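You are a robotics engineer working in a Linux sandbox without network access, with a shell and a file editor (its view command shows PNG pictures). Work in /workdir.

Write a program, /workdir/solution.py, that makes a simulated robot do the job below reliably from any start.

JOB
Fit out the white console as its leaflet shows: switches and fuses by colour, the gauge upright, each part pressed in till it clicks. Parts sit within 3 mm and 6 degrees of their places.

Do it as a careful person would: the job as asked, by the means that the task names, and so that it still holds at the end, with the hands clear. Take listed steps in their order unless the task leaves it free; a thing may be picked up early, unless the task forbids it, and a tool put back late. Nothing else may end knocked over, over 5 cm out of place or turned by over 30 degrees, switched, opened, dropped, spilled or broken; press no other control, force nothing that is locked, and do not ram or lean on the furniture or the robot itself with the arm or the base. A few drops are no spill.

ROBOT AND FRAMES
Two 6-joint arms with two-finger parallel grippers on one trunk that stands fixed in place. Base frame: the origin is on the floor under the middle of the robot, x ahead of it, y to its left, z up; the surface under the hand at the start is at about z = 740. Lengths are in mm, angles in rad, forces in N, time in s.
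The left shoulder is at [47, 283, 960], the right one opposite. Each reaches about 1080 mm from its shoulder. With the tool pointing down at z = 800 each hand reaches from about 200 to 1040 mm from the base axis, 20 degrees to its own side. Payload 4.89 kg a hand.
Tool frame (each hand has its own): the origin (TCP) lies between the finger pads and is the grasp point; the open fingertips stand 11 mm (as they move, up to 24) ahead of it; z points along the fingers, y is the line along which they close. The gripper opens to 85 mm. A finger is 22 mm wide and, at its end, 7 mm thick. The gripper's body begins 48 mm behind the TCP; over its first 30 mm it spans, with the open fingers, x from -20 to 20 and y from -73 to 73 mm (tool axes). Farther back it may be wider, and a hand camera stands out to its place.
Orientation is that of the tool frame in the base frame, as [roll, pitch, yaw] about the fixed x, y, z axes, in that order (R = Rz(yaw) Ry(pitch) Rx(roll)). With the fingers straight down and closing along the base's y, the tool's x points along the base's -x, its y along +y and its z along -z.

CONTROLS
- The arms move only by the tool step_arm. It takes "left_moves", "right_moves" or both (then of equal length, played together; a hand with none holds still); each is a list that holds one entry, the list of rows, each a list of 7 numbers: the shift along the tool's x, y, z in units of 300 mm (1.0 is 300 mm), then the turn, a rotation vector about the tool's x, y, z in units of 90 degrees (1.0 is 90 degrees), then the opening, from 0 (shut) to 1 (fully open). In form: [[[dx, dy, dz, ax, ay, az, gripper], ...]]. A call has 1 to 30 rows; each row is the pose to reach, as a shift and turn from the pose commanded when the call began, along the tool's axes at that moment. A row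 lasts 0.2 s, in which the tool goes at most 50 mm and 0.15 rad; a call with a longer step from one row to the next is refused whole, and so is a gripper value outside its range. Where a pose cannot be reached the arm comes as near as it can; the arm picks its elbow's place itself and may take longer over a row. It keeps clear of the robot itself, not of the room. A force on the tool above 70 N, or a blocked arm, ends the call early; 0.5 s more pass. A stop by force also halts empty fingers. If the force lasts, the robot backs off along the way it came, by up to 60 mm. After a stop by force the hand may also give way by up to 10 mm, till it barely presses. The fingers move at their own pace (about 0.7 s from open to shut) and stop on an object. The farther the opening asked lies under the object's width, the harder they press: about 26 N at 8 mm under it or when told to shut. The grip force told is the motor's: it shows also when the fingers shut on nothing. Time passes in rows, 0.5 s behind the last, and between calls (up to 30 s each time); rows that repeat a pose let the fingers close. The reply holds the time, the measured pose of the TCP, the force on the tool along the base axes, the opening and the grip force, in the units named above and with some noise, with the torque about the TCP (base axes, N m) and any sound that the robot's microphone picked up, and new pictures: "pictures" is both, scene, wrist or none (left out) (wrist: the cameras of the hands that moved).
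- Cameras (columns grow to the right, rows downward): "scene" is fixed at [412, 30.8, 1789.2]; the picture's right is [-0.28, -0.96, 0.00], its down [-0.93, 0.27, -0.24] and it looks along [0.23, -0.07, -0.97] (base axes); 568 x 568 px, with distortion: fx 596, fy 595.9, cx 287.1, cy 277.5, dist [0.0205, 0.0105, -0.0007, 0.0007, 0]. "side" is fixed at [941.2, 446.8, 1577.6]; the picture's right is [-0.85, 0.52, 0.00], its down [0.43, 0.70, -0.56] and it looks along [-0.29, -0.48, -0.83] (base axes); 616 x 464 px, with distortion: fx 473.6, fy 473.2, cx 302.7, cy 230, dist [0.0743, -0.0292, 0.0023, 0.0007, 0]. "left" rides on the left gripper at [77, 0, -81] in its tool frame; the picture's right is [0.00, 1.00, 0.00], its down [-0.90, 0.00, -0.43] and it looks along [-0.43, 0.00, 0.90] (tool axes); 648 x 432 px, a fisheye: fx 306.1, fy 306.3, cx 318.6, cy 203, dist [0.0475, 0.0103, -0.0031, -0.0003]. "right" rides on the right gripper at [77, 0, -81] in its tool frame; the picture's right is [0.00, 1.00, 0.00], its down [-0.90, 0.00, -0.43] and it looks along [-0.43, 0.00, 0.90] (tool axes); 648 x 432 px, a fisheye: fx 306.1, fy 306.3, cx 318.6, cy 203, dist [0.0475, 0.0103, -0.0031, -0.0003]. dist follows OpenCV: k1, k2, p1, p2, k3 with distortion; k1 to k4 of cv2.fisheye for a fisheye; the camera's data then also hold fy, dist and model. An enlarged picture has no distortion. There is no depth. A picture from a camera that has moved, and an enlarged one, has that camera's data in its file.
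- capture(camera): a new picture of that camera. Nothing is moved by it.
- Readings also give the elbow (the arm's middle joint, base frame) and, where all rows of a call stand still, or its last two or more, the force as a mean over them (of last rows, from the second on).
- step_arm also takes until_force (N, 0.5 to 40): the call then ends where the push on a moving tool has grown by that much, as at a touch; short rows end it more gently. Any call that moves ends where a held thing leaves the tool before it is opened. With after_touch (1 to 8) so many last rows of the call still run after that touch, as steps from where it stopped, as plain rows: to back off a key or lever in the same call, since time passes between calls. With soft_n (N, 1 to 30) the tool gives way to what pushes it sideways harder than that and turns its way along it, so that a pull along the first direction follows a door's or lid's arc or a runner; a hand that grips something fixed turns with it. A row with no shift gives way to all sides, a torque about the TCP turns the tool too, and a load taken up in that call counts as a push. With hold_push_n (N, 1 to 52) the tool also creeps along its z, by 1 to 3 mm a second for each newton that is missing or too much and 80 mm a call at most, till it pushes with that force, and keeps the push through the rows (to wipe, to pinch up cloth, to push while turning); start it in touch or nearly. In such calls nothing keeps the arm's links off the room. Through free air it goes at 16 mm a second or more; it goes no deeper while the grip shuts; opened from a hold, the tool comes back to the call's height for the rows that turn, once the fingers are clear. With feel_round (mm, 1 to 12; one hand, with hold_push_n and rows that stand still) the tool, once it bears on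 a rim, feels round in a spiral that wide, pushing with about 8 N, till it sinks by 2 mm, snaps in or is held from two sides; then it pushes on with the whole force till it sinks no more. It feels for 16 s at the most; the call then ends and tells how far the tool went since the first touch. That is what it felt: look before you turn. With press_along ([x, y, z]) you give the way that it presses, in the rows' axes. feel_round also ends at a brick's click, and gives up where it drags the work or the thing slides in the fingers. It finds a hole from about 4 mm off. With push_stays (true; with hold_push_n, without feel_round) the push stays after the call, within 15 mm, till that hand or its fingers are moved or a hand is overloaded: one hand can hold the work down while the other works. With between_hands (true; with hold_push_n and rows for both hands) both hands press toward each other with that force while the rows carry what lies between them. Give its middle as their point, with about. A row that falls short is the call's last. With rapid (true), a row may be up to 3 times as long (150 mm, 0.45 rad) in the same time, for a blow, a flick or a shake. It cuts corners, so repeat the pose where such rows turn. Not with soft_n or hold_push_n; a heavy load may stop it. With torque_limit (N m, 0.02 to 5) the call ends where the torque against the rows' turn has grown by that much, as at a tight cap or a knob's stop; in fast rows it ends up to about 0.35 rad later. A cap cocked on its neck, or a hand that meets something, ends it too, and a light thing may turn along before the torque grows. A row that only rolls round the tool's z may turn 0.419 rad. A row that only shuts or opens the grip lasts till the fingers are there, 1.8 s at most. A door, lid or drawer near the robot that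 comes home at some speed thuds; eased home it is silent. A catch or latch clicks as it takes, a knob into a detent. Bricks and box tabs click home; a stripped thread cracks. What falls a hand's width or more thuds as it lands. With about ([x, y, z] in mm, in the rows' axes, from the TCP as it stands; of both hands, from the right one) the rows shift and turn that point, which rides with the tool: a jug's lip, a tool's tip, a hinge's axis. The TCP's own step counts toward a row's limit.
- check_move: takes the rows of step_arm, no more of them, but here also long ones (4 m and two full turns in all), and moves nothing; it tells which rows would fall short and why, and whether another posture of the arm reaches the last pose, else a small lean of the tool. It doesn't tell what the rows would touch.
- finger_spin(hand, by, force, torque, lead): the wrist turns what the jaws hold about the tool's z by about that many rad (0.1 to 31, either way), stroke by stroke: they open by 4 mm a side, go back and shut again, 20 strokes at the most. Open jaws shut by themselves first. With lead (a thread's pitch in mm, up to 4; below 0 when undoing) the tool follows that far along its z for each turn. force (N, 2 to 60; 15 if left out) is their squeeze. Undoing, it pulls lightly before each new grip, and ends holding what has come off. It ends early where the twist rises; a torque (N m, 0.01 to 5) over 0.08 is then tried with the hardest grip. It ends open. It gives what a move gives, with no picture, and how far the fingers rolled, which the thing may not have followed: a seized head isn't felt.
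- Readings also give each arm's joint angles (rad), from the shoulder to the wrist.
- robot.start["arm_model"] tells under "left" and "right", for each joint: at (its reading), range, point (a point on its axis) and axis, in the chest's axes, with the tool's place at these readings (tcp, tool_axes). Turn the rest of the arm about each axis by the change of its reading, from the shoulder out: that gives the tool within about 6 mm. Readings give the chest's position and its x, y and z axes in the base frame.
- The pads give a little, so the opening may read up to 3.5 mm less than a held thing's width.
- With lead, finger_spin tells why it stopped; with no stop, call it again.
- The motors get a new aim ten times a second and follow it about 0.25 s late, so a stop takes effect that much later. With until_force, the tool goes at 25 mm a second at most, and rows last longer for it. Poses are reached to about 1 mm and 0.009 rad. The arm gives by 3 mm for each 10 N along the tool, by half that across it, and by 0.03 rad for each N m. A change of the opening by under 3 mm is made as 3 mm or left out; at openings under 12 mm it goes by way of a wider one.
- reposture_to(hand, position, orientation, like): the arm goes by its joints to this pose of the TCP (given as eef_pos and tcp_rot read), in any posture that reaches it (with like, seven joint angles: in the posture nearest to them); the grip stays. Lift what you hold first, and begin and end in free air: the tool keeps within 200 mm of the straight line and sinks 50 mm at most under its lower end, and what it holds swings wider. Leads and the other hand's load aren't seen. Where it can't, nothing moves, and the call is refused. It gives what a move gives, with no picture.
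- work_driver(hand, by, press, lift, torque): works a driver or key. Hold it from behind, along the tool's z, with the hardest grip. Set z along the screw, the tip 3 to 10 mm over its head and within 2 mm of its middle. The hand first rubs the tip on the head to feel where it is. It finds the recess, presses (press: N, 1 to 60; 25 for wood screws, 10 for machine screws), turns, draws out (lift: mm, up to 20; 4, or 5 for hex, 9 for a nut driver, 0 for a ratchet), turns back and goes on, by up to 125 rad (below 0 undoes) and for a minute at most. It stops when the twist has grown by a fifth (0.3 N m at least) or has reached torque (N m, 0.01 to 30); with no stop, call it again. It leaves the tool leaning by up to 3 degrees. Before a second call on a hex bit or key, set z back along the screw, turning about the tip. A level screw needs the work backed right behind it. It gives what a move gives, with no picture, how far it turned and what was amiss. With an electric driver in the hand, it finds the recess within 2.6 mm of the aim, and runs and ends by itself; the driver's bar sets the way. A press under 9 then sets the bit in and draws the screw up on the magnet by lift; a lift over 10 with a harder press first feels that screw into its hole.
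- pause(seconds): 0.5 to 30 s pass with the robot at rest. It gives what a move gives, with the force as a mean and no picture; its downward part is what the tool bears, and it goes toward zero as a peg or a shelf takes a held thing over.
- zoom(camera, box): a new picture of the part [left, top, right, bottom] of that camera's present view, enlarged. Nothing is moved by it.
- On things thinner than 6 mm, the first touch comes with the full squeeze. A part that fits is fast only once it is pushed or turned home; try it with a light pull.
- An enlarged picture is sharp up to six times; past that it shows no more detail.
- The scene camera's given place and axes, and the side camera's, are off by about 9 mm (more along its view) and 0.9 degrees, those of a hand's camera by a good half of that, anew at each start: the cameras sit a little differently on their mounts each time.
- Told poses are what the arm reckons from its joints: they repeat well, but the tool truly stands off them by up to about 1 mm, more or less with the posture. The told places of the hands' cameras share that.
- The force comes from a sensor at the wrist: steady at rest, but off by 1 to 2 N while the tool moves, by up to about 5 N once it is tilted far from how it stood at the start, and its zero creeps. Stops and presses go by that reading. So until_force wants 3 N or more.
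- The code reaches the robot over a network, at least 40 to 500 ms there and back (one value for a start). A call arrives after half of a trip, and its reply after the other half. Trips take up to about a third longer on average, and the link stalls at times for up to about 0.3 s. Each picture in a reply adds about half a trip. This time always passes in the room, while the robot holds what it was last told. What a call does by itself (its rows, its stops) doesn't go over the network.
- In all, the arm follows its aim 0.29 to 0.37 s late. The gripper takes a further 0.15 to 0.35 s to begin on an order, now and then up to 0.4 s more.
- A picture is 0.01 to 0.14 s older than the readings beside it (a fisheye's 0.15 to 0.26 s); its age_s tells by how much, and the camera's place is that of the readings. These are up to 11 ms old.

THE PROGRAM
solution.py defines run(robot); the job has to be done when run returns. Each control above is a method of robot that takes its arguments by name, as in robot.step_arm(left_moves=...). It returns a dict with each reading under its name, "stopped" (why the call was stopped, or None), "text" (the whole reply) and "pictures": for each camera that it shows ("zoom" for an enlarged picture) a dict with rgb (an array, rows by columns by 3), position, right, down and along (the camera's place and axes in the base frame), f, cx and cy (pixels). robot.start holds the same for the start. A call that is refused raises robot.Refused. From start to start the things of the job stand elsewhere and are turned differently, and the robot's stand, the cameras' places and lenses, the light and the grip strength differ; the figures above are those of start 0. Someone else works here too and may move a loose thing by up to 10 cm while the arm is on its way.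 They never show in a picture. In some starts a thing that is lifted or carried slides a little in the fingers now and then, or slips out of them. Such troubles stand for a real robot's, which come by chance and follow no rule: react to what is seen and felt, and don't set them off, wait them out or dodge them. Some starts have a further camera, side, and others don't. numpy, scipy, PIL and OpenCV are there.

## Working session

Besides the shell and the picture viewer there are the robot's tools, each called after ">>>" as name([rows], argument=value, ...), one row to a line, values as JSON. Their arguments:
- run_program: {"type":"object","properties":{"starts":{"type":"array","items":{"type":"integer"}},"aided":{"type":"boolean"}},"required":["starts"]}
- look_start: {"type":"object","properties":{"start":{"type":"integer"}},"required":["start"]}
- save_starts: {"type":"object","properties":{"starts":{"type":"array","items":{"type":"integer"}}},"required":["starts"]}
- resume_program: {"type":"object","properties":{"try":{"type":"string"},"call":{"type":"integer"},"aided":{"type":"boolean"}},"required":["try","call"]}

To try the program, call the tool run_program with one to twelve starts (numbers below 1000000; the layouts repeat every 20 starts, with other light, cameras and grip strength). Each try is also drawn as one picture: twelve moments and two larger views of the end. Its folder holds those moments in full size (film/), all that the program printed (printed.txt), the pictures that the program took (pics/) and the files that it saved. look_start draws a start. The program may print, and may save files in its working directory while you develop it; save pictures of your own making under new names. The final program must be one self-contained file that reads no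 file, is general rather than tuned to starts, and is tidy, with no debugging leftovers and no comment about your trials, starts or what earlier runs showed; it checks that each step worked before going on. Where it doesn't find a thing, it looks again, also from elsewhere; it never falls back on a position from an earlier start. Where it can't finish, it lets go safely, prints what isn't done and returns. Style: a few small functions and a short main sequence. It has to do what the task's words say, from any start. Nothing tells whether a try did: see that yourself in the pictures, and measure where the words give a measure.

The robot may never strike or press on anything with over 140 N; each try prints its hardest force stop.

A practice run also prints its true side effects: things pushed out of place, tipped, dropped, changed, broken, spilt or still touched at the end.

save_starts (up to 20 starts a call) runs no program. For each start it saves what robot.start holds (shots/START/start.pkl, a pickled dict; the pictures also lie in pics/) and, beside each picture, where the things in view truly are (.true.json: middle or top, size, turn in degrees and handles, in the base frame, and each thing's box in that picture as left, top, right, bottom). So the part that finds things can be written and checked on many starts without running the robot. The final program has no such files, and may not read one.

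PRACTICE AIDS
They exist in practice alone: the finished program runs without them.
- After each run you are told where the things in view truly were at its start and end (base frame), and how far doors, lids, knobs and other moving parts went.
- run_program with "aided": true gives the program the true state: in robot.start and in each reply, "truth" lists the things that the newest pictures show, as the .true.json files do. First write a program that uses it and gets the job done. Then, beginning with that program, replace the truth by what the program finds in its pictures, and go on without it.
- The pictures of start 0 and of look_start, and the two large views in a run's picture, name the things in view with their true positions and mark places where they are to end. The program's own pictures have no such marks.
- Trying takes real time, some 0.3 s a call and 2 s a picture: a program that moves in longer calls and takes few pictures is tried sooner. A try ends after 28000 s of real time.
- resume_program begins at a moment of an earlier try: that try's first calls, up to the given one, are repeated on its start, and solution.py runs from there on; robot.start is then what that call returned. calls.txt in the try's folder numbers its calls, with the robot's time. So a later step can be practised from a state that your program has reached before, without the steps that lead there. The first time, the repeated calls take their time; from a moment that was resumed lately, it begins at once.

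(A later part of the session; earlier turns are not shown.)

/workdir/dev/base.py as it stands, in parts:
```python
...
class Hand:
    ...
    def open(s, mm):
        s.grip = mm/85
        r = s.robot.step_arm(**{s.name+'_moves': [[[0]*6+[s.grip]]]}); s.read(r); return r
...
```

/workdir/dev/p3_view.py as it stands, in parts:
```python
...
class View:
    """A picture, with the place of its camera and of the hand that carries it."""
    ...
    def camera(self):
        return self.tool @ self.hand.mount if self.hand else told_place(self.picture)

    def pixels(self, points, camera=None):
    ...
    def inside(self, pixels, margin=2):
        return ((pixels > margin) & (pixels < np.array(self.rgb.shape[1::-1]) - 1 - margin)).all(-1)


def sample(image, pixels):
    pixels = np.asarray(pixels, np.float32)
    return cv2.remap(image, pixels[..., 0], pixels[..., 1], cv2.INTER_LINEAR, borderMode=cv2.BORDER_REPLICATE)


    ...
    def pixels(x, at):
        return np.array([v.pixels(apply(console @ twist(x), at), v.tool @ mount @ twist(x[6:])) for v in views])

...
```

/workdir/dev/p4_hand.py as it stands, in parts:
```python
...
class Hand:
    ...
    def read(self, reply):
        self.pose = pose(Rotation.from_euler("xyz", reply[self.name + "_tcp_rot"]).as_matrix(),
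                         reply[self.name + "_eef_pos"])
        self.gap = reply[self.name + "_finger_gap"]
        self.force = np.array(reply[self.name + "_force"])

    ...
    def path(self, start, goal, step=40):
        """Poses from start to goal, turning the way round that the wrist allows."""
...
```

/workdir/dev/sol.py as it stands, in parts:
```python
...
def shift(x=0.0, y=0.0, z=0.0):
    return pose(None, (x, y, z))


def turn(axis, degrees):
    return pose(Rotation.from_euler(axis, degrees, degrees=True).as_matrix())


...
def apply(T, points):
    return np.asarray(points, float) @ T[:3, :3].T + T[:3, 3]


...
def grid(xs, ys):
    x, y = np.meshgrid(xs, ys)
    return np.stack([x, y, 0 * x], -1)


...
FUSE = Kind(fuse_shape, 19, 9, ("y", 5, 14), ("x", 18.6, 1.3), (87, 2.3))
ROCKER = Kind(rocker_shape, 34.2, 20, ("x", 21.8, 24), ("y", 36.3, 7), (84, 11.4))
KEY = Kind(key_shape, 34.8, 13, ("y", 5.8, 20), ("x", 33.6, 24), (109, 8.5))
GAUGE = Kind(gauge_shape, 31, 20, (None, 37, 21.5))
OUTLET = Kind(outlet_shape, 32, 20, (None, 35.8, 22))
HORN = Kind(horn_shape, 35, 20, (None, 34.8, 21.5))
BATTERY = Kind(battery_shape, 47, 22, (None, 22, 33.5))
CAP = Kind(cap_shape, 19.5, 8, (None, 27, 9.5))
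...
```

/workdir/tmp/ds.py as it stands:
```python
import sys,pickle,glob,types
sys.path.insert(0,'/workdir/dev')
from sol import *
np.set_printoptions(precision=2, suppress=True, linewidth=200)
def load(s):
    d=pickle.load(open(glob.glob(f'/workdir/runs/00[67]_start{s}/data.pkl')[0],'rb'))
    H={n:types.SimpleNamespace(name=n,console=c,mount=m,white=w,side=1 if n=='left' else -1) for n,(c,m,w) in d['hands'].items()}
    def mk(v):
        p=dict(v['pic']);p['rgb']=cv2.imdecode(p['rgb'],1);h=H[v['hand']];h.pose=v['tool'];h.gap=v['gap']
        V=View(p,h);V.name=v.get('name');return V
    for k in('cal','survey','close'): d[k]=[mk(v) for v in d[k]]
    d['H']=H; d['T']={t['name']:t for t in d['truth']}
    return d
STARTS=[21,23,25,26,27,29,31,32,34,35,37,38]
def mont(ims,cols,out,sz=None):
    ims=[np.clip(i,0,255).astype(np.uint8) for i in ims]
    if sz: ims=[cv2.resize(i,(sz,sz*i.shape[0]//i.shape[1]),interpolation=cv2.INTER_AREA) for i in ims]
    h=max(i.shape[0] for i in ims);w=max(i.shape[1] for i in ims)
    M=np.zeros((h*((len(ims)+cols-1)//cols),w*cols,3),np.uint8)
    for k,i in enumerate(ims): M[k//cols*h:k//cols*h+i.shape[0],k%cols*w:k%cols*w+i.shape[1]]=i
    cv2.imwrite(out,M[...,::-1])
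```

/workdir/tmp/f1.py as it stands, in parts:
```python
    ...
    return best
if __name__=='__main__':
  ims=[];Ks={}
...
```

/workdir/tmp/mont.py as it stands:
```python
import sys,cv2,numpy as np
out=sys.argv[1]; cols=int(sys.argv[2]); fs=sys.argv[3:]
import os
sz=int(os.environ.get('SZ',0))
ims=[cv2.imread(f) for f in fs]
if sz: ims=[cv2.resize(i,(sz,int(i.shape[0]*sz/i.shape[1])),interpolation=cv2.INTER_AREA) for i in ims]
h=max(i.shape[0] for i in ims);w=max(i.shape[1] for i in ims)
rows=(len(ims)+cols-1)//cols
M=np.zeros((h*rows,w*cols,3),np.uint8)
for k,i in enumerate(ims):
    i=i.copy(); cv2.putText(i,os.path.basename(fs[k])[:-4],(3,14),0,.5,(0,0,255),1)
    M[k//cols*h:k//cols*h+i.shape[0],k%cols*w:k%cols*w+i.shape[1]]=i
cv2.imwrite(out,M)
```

View /workdir/tmp/a.png

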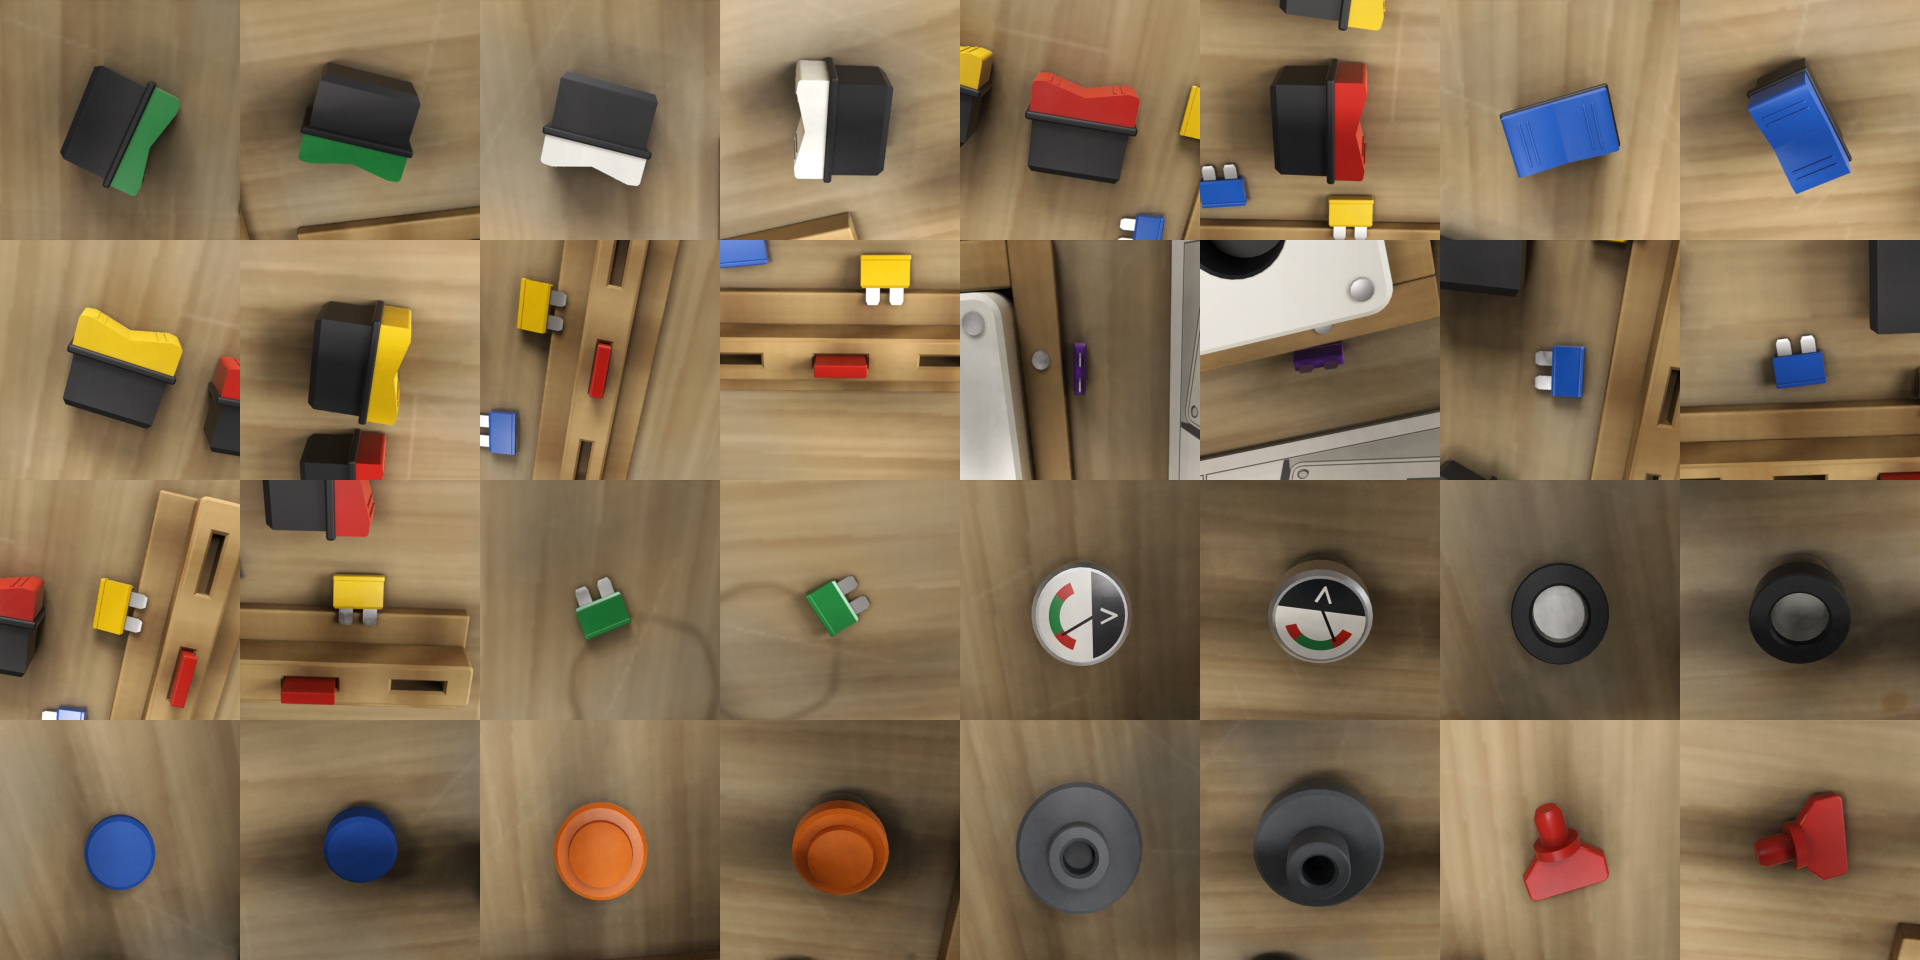

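View /workdir/tmp/b.png

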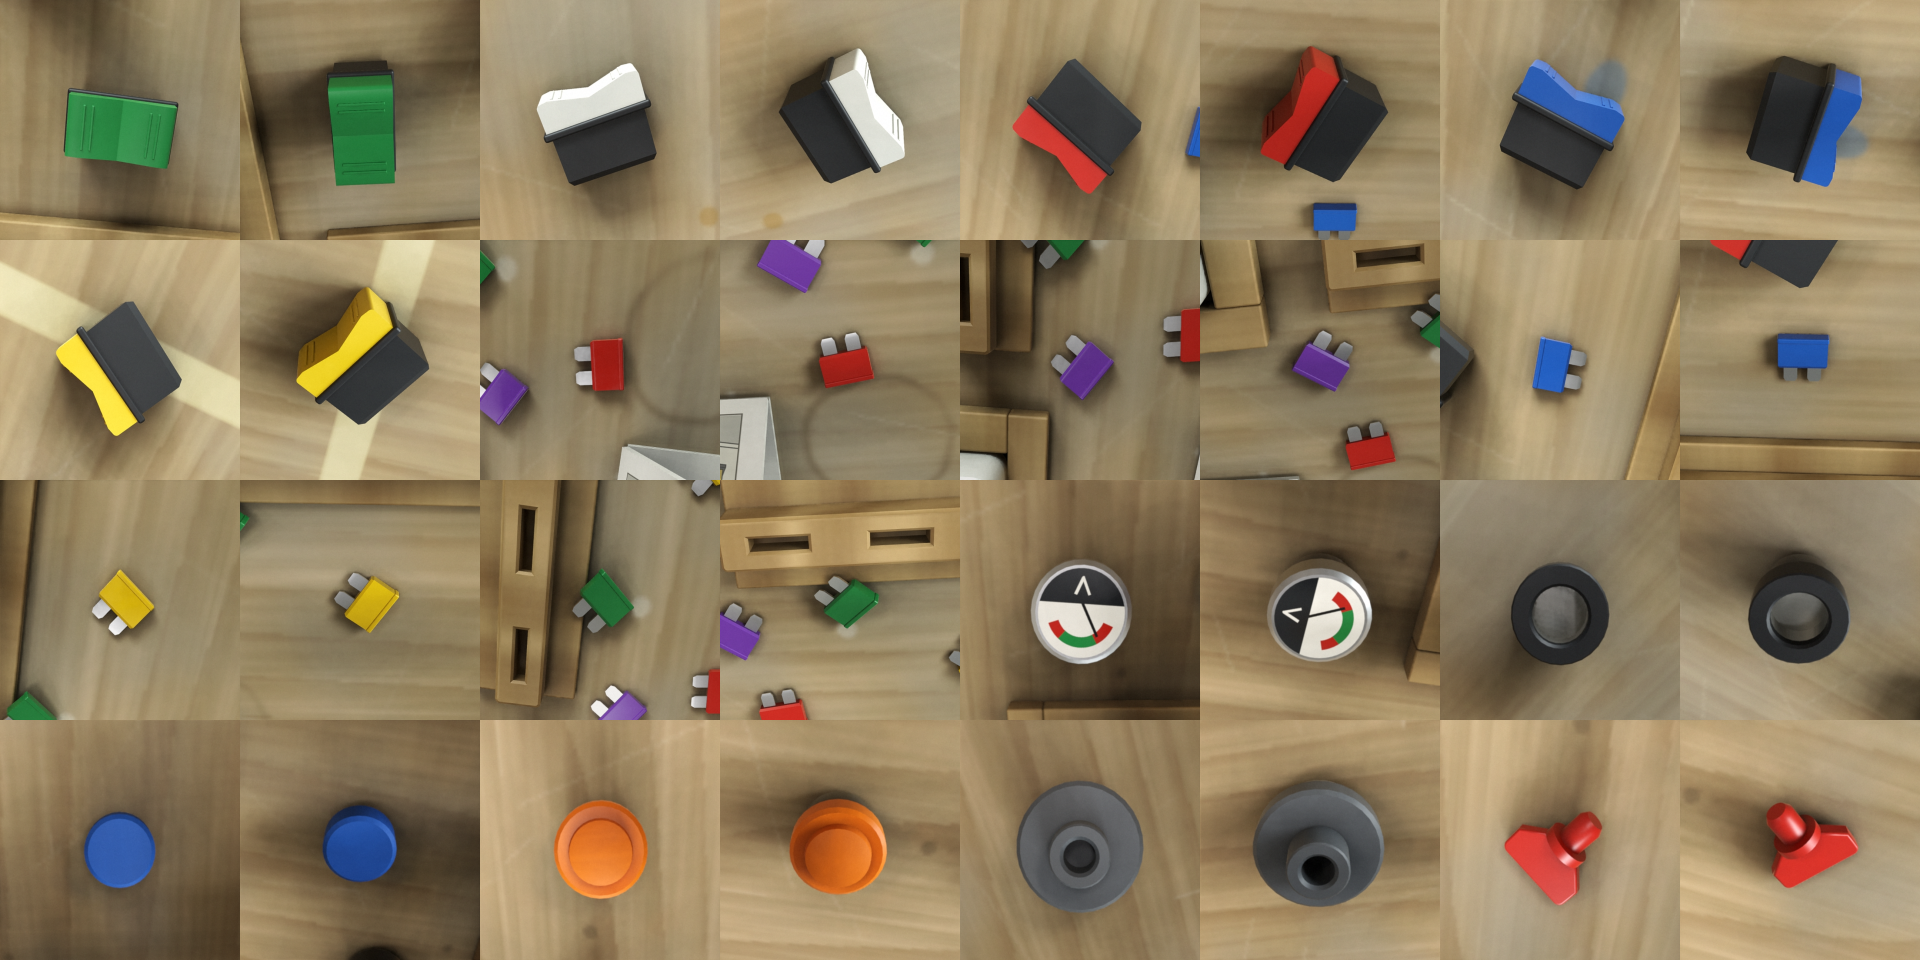

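```bash
cd /workdir; cat >> tmp/ds.py <<'E'
KINDS={'fuse':FUSE,'rocker':ROCKER,'gauge':GAUGE,'outlet':OUTLET,'horn':HORN,'battery switch':BATTERY,'key':KEY,'cap':CAP}
def kind_of(n):
    k=[v for w,v in KINDS.items() if w in n][0]
    c=n.split()[0]; return k,('white' if c=='volt' else c)
def truth_poses(t):
    k,c=kind_of(t['name']); B=shift(*t['centre'])@turn('z',t['yaw']); h=shift(z=-k.height/2)
    if t['tilt']<3: return [B@h]
    if k is ROCKER: return [B@turn('y',s*t['tilt'])@h for s in(1,-1)]
    return [B@turn('x',s*t['tilt'])@h for s in(1,-1)]
def render(solids,T,v):
    eye=apply(inv(T),v.camera[:3,3]); lab=np.full(v.rgb.shape[:2],-1,np.int16)
    for i in sorted(range(len(solids)),key=lambda i:-abs(solids[i].points[:,2].mean()-eye[2])):
        u=v.pixels(apply(T,solids[i].points)); cv2.fillConvexPoly(lab,cv2.convexHull((u*8).astype(np.int32)),i,shift=3)
    return lab
E
cat > tmp/col.py <<'E'
exec(open('tmp/ds.py').read())
from collections import defaultdict
S=defaultdict(list)
for s in STARTS:
    d=load(s)
    for v in d['close']:
        t=d['T'][v.name];k,c=kind_of(v.name);so=k.shape(c)
        if k is FUSE and t['tilt']!=87: continue
        rgb=v.rgb/v.hand.white; hsv=cv2.cvtColor(cv2.GaussianBlur(rgb.astype(np.float32),(0,0),1.5)/255,cv2.COLOR_RGB2HSV)
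        best=None
        for T in truth_poses(t):
            lab=render(so,T,v); m=np.isin(lab,[i for i,q in enumerate(so) if q.paint==c])
            sc=hsv[m][:,2].mean() if c=='white' else hsv[m][:,1].mean()
            if best is None or sc>best[0]: best=(sc,lab)
        lab=best[1]; any_=lab>=0
        ring=(cv2.dilate(any_.astype(np.uint8),np.ones((81,81)))>0)&~(cv2.dilate(any_.astype(np.uint8),np.ones((25,25)))>0)
        ref=np.median(hsv[ring][:,2]); hsv=np.dstack([hsv,hsv[...,2]/ref])
        S['wood'].append(hsv[ring][::40])
        for p in set(q.paint for q in so):
            m=cv2.erode(np.isin(lab,[i for i,q in enumerate(so) if q.paint==p]).astype(np.uint8),np.ones((15,15)))>0
            if k is GAUGE and p=='black':continue
            if m.sum()>20: S[p if not(k is GAUGE) else 'g'+p].append(hsv[m][::7])
for p,l in S.items():
    a=np.concatenate(l).copy(); 
    if p in('red',): a[:,0]=(a[:,0]+180)%360-180
    q=[1,5,25,50,75,95,99]
    print(p,len(l),'\n H',np.percentile(a[:,0],q),'\n S',np.percentile(a[:,1],q),'\n V',np.percentile(a[:,2],q),'\n Vr',np.percentile(a[:,3],q))
    med=np.array([np.median(x,0) for x in l]); print(' medS',np.percentile(med[:,1],[0,3,50,97,100]),'medVr',np.percentile(med[:,3],[0,3,50,97,100]))
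E
python tmp/col.py
```

```text
wood 354 
 H [30.34 32.04 34.01 35.69 37.39 39.64 42.95] 
 S [0.19 0.24 0.3  0.34 0.37 0.42 0.45] 
 V [0.22 0.29 0.41 0.51 0.6  0.72 0.8 ] 
 Vr [0.44 0.62 0.89 1.   1.08 1.22 1.33]
 medS [0.21 0.25 0.34 0.4  0.43] medVr [0.99 0.99 1.   1.01 1.02]
black 170 
 H [  5.25  28.69 221.03 231.19 244.4  308.91 353.85] 
 S [0.01 0.02 0.04 0.06 0.09 0.24 0.35] 
 V [0.07 0.12 0.17 0.2  0.23 0.29 0.37] 
 Vr [0.14 0.23 0.32 0.37 0.43 0.52 0.66]
 medS [0.01 0.02 0.07 0.35 0.4 ] medVr [0.05 0.15 0.36 0.54 0.58]
green 44 
 H [100.56 116.68 136.52 137.55 138.29 139.18 139.81] 
 S [0.42 0.49 0.61 0.67 0.7  0.73 0.75] 
 V [0.26 0.35 0.47 0.51 0.56 0.66 0.72] 
 Vr [0.52 0.67 0.92 1.01 1.11 1.23 1.3 ]
 medS [0.54 0.56 0.69 0.74 0.74] medVr [0.76 0.82 0.96 1.21 1.26]
white 24 
 H [  9.72  12.59 100.85 197.95 208.25 234.04 236.27] 
 S [0.   0.01 0.01 0.02 0.04 0.16 0.25] 
 V [0.45 0.54 0.83 0.89 0.99 1.04 1.04] 
 Vr [0.75 0.92 1.52 1.65 1.73 1.88 1.95]
 medS [0.01 0.01 0.02 0.06 0.06] medVr [1.33 1.43 1.68 1.89 1.94]
red 64 
 H [-6.76  0.6   2.1   2.56  2.97  5.57  9.72] 
 S [0.44 0.59 0.74 0.79 0.82 0.85 0.88] 
 V [0.32 0.43 0.61 0.69 0.78 0.88 0.94] 
 Vr [0.64 0.9  1.15 1.28 1.38 1.53 1.67]
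 medS [0.46 0.6  0.8  0.86 0.88] medVr [1.03 1.07 1.26 1.52 1.54]
blue 64 
 H [218.04 218.57 219.74 220.63 221.27 223.77 228.21] 
 S [0.42 0.59 0.71 0.75 0.78 0.82 0.84] 
 V [0.25 0.36 0.6  0.69 0.76 0.86 0.91] 
 Vr [0.49 0.75 1.2  1.32 1.4  1.6  1.74]
 medS [0.66 0.68 0.76 0.84 0.84] medVr [1.02 1.12 1.31 1.55 1.68]
yellow 40 
 H [39.98 43.52 48.57 50.34 51.79 56.65 60.06] 
 S [0.54 0.67 0.78 0.84 0.88 0.93 0.98] 
 V [0.41 0.52 0.81 0.89 0.96 0.98 1.02] 
 Vr [0.74 1.   1.33 1.45 1.54 1.66 1.83]
 medS [0.64 0.72 0.86 0.97 0.98] medVr [1.2  1.27 1.48 1.65 1.83]
metal 114 
 H [  2.77  13.12  33.75  48.46 250.4  346.74 357.36] 
 S [0.01 0.01 0.02 0.04 0.07 0.12 0.17] 
 V [0.05 0.13 0.27 0.39 0.6  0.89 1.05] 
 Vr [0.12 0.27 0.58 0.83 1.15 1.68 2.04]
 medS [0.01 0.01 0.03 0.07 0.11] medVr [0.45 0.58 1.01 1.82 2.02]
purple 22 
 H [265.81 267.83 268.61 269.22 270.11 271.87 285.2 ] 
 S [0.28 0.54 0.64 0.66 0.67 0.69 0.69] 
 V [0.24 0.32 0.48 0.57 0.66 0.74 0.77] 
 Vr [0.53 0.79 1.01 1.08 1.14 1.22 1.34]
 medS [0.63 0.63 0.66 0.68 0.68] medVr [0.81 0.9  1.09 1.2  1.21]
gwhite 24 
 H [  2.2    3.05  23.17  32.35  40.13 139.59 353.5 ] 
 S [0.01 0.01 0.02 0.03 0.17 0.8  0.86] 
 V [0.21 0.42 0.66 0.79 0.87 0.96 1.01] 
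 Vr [0.54 1.04 1.68 1.95 2.15 2.47 2.64]
 medS [0.02 0.02 0.03 0.06 0.07] medVr [1.56 1.69 1.98 2.42 2.45]
gmetal 24 
 H [  6.47  16.32  28.64  32.88  34.5  273.85 352.88] 
 S [0.01 0.02 0.07 0.2  0.34 0.39 0.42] 
 V [0.29 0.31 0.35 0.4  0.48 0.81 1.02] 
 Vr [0.78 0.83 0.91 1.03 1.21 2.1  2.56]
 medS [0.05 0.06 0.18 0.32 0.36] medVr [0.79 0.8  1.01 1.33 1.39]
orange 24 
 H [17.54 18.76 21.55 22.92 24.45 26.84 28.81] 
 S [0.52 0.65 0.78 0.82 0.86 0.89 0.92] 
 V [0.38 0.5  0.66 0.78 0.87 0.96 0.97] 
 Vr [0.89 1.09 1.38 1.51 1.67 1.94 2.1 ]
 medS [0.73 0.75 0.83 0.87 0.87] medVr [1.36 1.38 1.56 1.83 1.88]
grey 24 
 H [ 15.74 194.17 220.12 224.5  229.26 253.74 336.14] 
 S [0.01 0.02 0.05 0.07 0.1  0.13 0.14] 
 V [0.14 0.18 0.26 0.3  0.35 0.41 0.46] 
 Vr [0.34 0.45 0.62 0.72 0.79 0.93 1.04]
 medS [0.04 0.05 0.07 0.12 0.12] medVr [0.57 0.58 0.71 0.82 0.82]
```

```bash
cd /workdir; cat > tmp/ob.py <<'E'
exec(open('tmp/ds.py').read())
def ortho(v,x0,x1,y0,y1,z,k=3):
    xs=np.arange(x0,x1,1/k);ys=np.arange(y1,y0,-1/k);P=apply(v.hand.console@shift(z=z),grid(xs,ys));u=v.pixels(P)
    im=sample(v.rgb,u)*v.inside(u)[...,None]; im=np.ascontiguousarray(im.astype(np.uint8))
    for x in range(x0,x1,10): cv2.line(im,(int((x-x0)*k),0),(int((x-x0)*k),14 if x%50==0 else 6),(255,0,0),1); 
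    for x in range(x0,x1,10):
        if x%50==0: cv2.putText(im,str(x),(int((x-x0)*k)-15,26),0,.4,(255,0,0),1)
    for y in range(y0,y1,10):
        cv2.line(im,(0,int((y1-y)*k)),(14 if y%50==0 else 6,int((y1-y)*k)),(255,0,0),1)
        if y%50==0: cv2.putText(im,str(y),(16,int((y1-y)*k)+4),0,.4,(255,0,0),1)
    return im
def overlay(v,solids,T=np.eye(4)):
    im=np.ascontiguousarray(v.rgb.astype(np.uint8))
    for s in solids:
        P=s.points; on=abs(P@s.planes[:,:3].T+s.planes[:,3])<1e-2; u=v.pixels(apply(v.hand.console@T,P))
        for i,j in itertools.combinations(range(len(P)),2):
            if (on[i]&on[j]).sum()>=2: cv2.line(im,tuple((u[i]*8).astype(int).tolist()),tuple((u[j]*8).astype(int).tolist()),(0,255,255),1,cv2.LINE_AA,3)
    return im
if __name__=='__main__':
    d=load(25)
    for v in d['cal']+d['survey']: print(apply(inv(v.hand.console),v.camera[:3,3]))
    mont([v.rgb for v in d['cal']+d['survey'][:2]+d['survey'][4:6]],4,'tmp/a.png',480)
E
python tmp/ob.py
```

```text
[ -46.75 -138.68  147.05]
[ 64.57 -47.77 190.34]
[ 15.15  -0.6  202.2 ]
[-63.75   7.02 190.35]
[  57.03 -133.54  150.67]
[ 70.71  15.81 195.42]
[ -3.45  14.16 209.09]
[-64.47 -41.13 195.94]
[-221.64   62.04  339.83]
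[-221.64   62.04  339.83]
[-220.95 -237.93  339.95]
[-220.95 -237.93  339.95]
[221.24  61.62 339.45]
[221.24  61.62 339.45]
[ 220.34 -237.7   339.45]
[ 220.34 -237.7   339.45]
```

View /workdir/tmp/a.png

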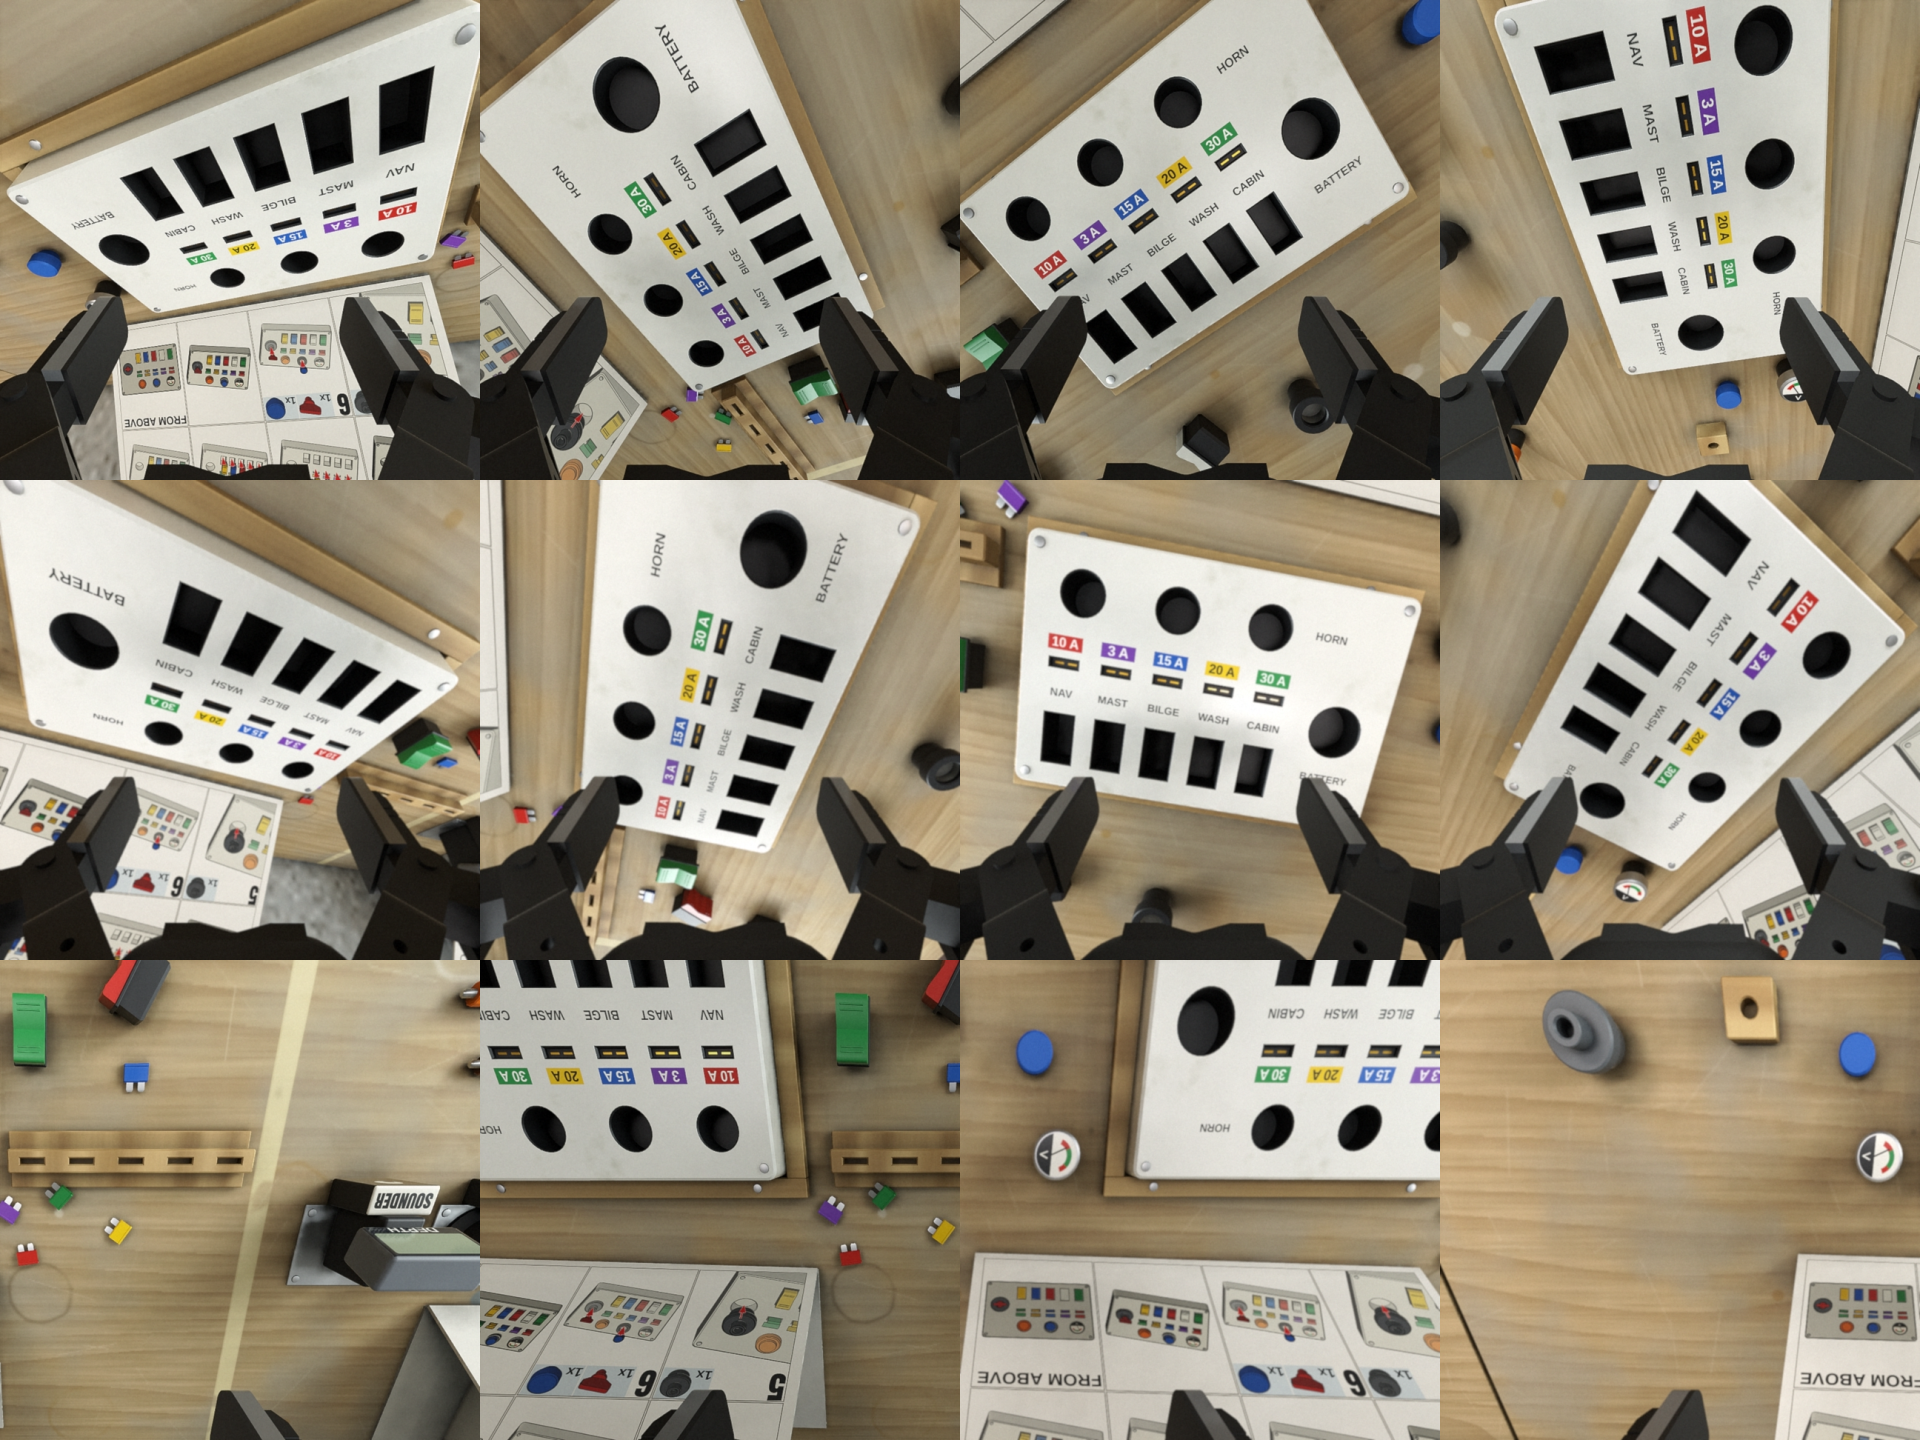

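```bash
cd /workdir; cat > tmp/ob2.py <<'E'
exec(open('tmp/ob.py').read().split("if __name__")[0])
d=load(25)
ims=[ortho(d['survey'][0],-400,-120,20,150,-20,3),ortho(d['survey'][0],-400,-120,20,150,-34,3),
ortho(d['survey'][1],-280,0,20,150,-28,3),ortho(d['survey'][3],-280,0,-130,0,-28,3),ortho(d['survey'][1],-280,0,20,150,0,3),ortho(d['survey'][3],-280,0,-130,0,0,3),
ortho(d['survey'][5],150,430,-80,50,-15,3),ortho(d['survey'][7],150,430,-80,50,-15,3)]
mont(ims,2,'tmp/a.png')
E
python tmp/ob2.py
```

```text
(no output)
```

View /workdir/tmp/a.png

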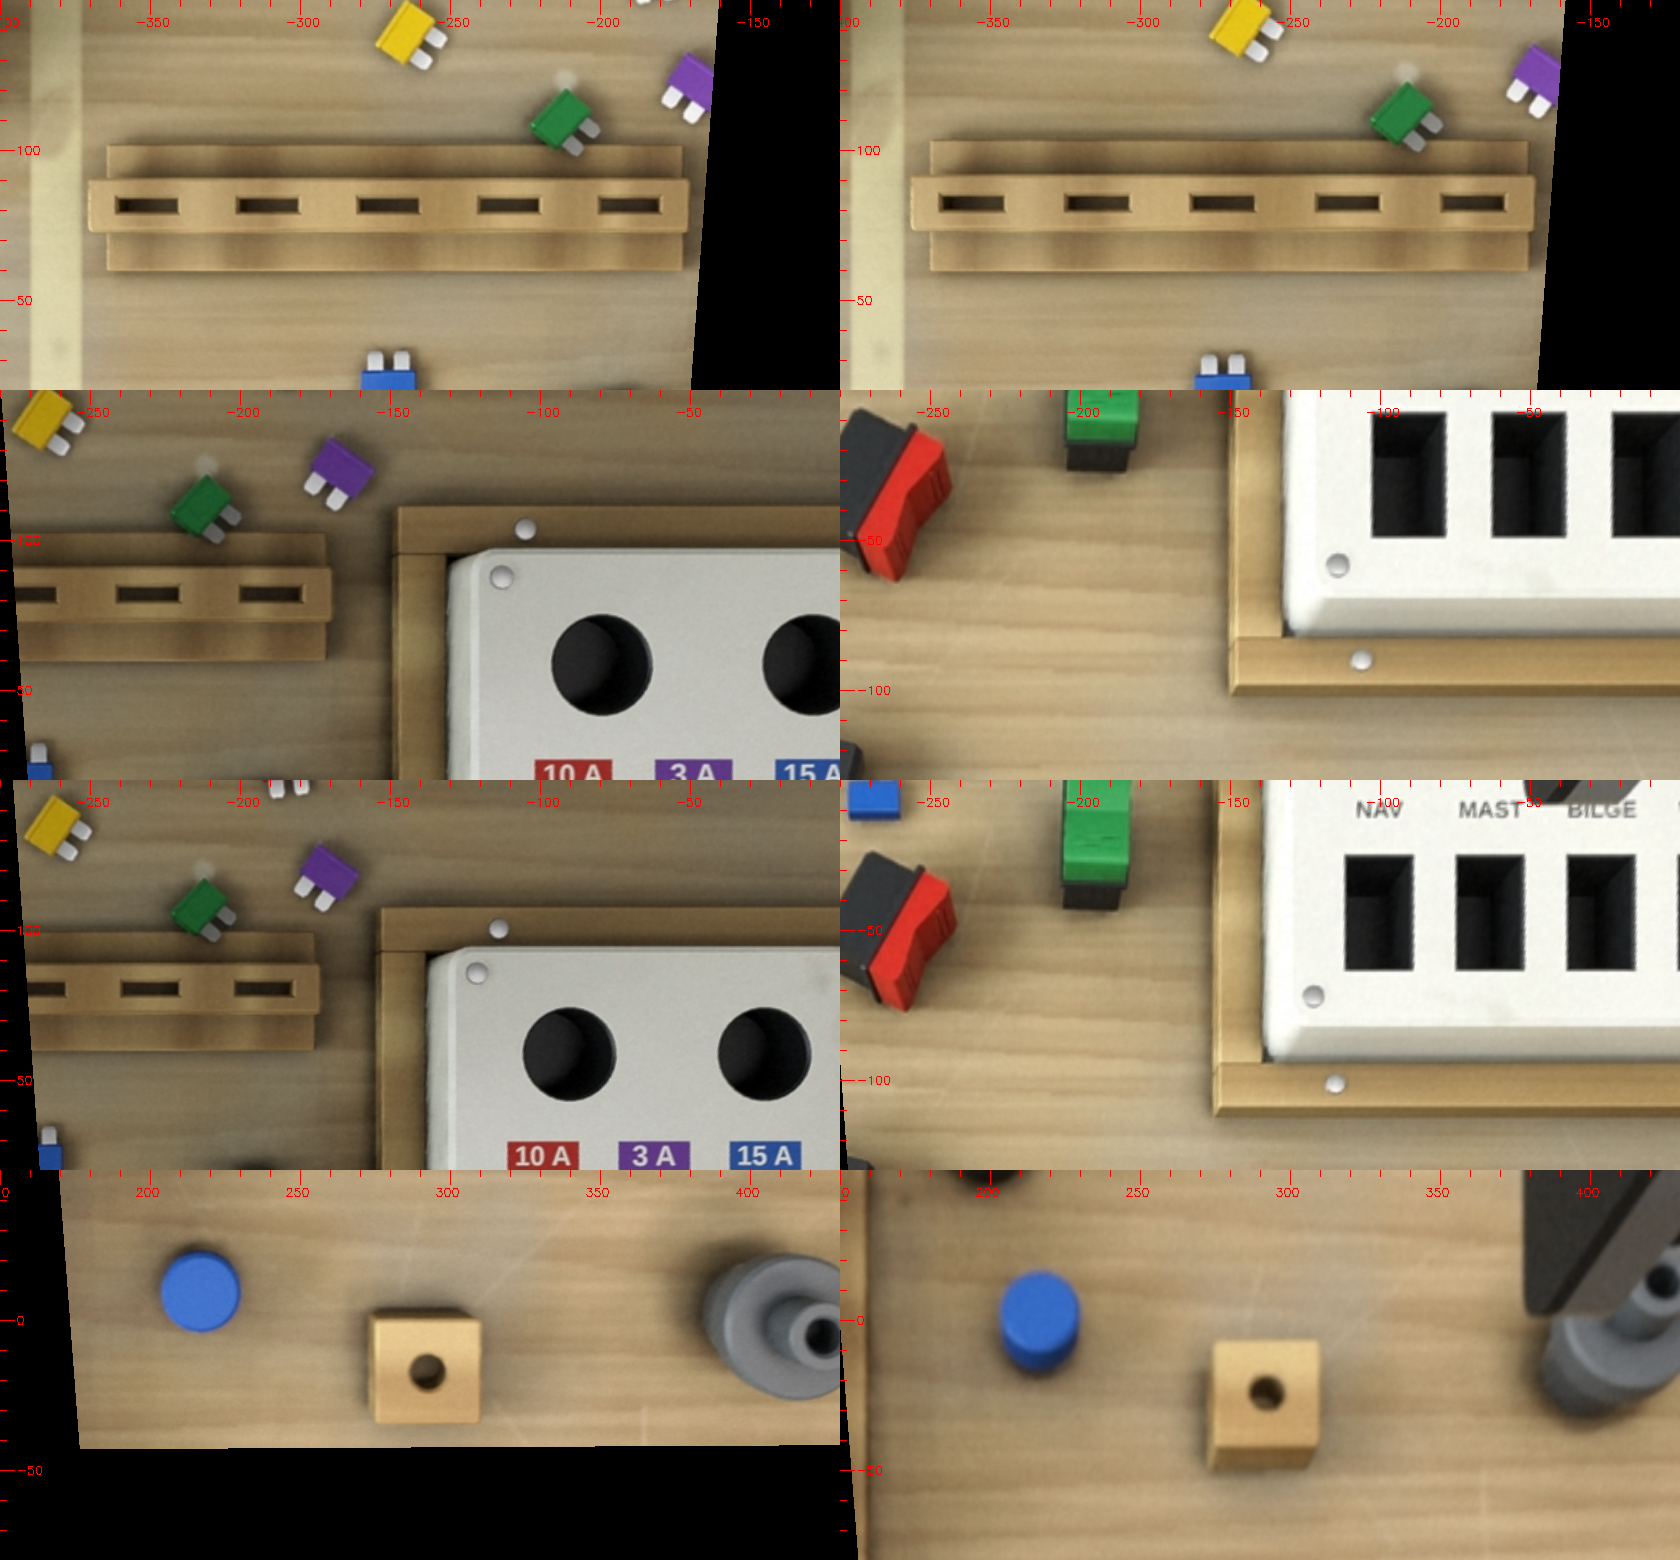

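```bash
cd /workdir
python - <<'E'
import glob,os
print([s for s in range(20) if os.path.exists(f'/workdir/shots/{s}/pics/000_side.png')])
E
SZ=620 python tmp/mont.py tmp/a.png 3 shots/6/pics/000_scene.png shots/6/pics/000_side.png shots/1/pics/000_scene.png shots/1/pics/000_side.png shots/2/pics/000_scene.png shots/2/pics/000_side.png 2>&1 | tail -1; ls shots/6/pics shots/1/pics shots/2/pics
```

```text
[0, 1, 2, 3, 4, 5, 6, 7, 8, 9, 10, 11, 12, 13, 14, 15, 16, 17, 18, 19]
shots/1/pics:
000_left.json
000_left.png
000_left.true.json
000_right.json
000_right.png
000_right.true.json
000_scene.json
000_scene.png
000_scene.true.json
000_side.json
000_side.png
000_side.true.json

shots/2/pics:
000_left.json
000_left.png
000_left.true.json
000_right.json
000_right.png
000_right.true.json
000_scene.json
000_scene.png
000_scene.true.json
000_side.json
000_side.png
000_side.true.json

shots/6/pics:
000_left.json
000_left.png
000_left.true.json
000_right.json
000_right.png
000_right.true.json
000_scene.json
000_scene.png
000_scene.true.json
000_side.json
000_side.png
000_side.true.json
```

View /workdir/tmp/a.png

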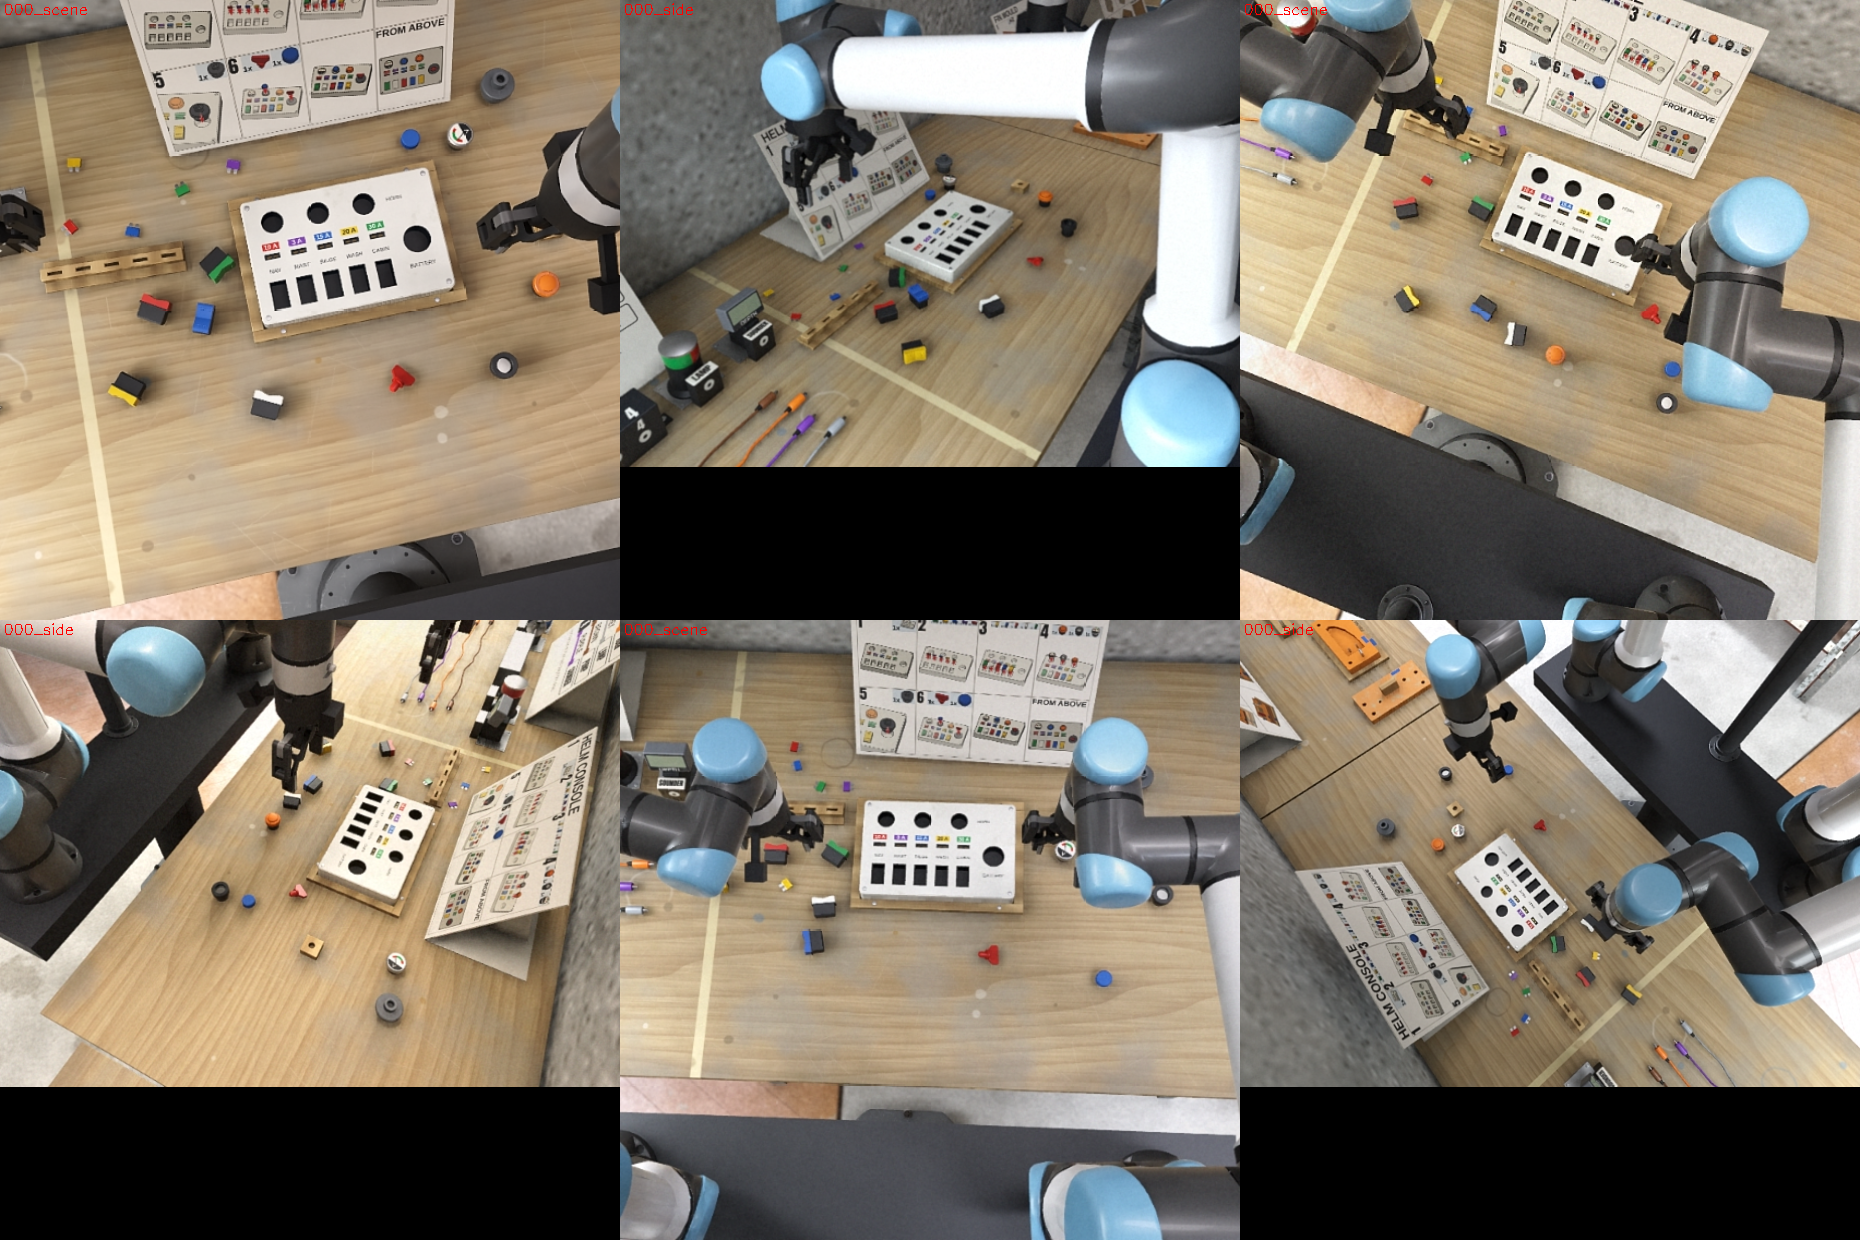

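```bash
cd /workdir; cat > tmp/lf.py <<'E'
exec(open('tmp/ds.py').read())
from scipy.optimize import least_squares
s=pickle.load(open('shots/1/start.pkl','rb')); v=View(s['pictures']['side'])
k=616/620
U=np.array([(425,318),(568,283),(598,107),(527,360),(476,170)])*k
def f(x):
    T=shift(x[0],x[1],740)@turn('z',x[2]); w,d,h,b=x[3:]
    P=[(w/2,0,0),(w/2,d,h),(-w/2,d,h),(w/2,b,0),(-w/2,0,0)]
    return (v.pixels(apply(T,P))-U).ravel()
r=least_squares(f,[850,0,-90,430,130,260,200]);print(r.x,r.fun)
d=load(21)
exec(open('tmp/ob.py').read().split("if __name__")[0])
ims=[]
for s in (21,25,38,26):
    d=load(s); ims+=[ortho(d['survey'][1],-300,300,100,300,-40,1.5),ortho(d['survey'][4],-300,300,100,300,-40,1.5)]
mont(ims,2,'tmp/a.png')
E
python tmp/lf.py
```

```text
[788.36  35.17 -88.87 433.14 154.58 252.9  194.13] [ 0.12 -0.85 -0.55  1.63  0.34 -1.5   0.46 -1.13 -0.25  1.72]
```

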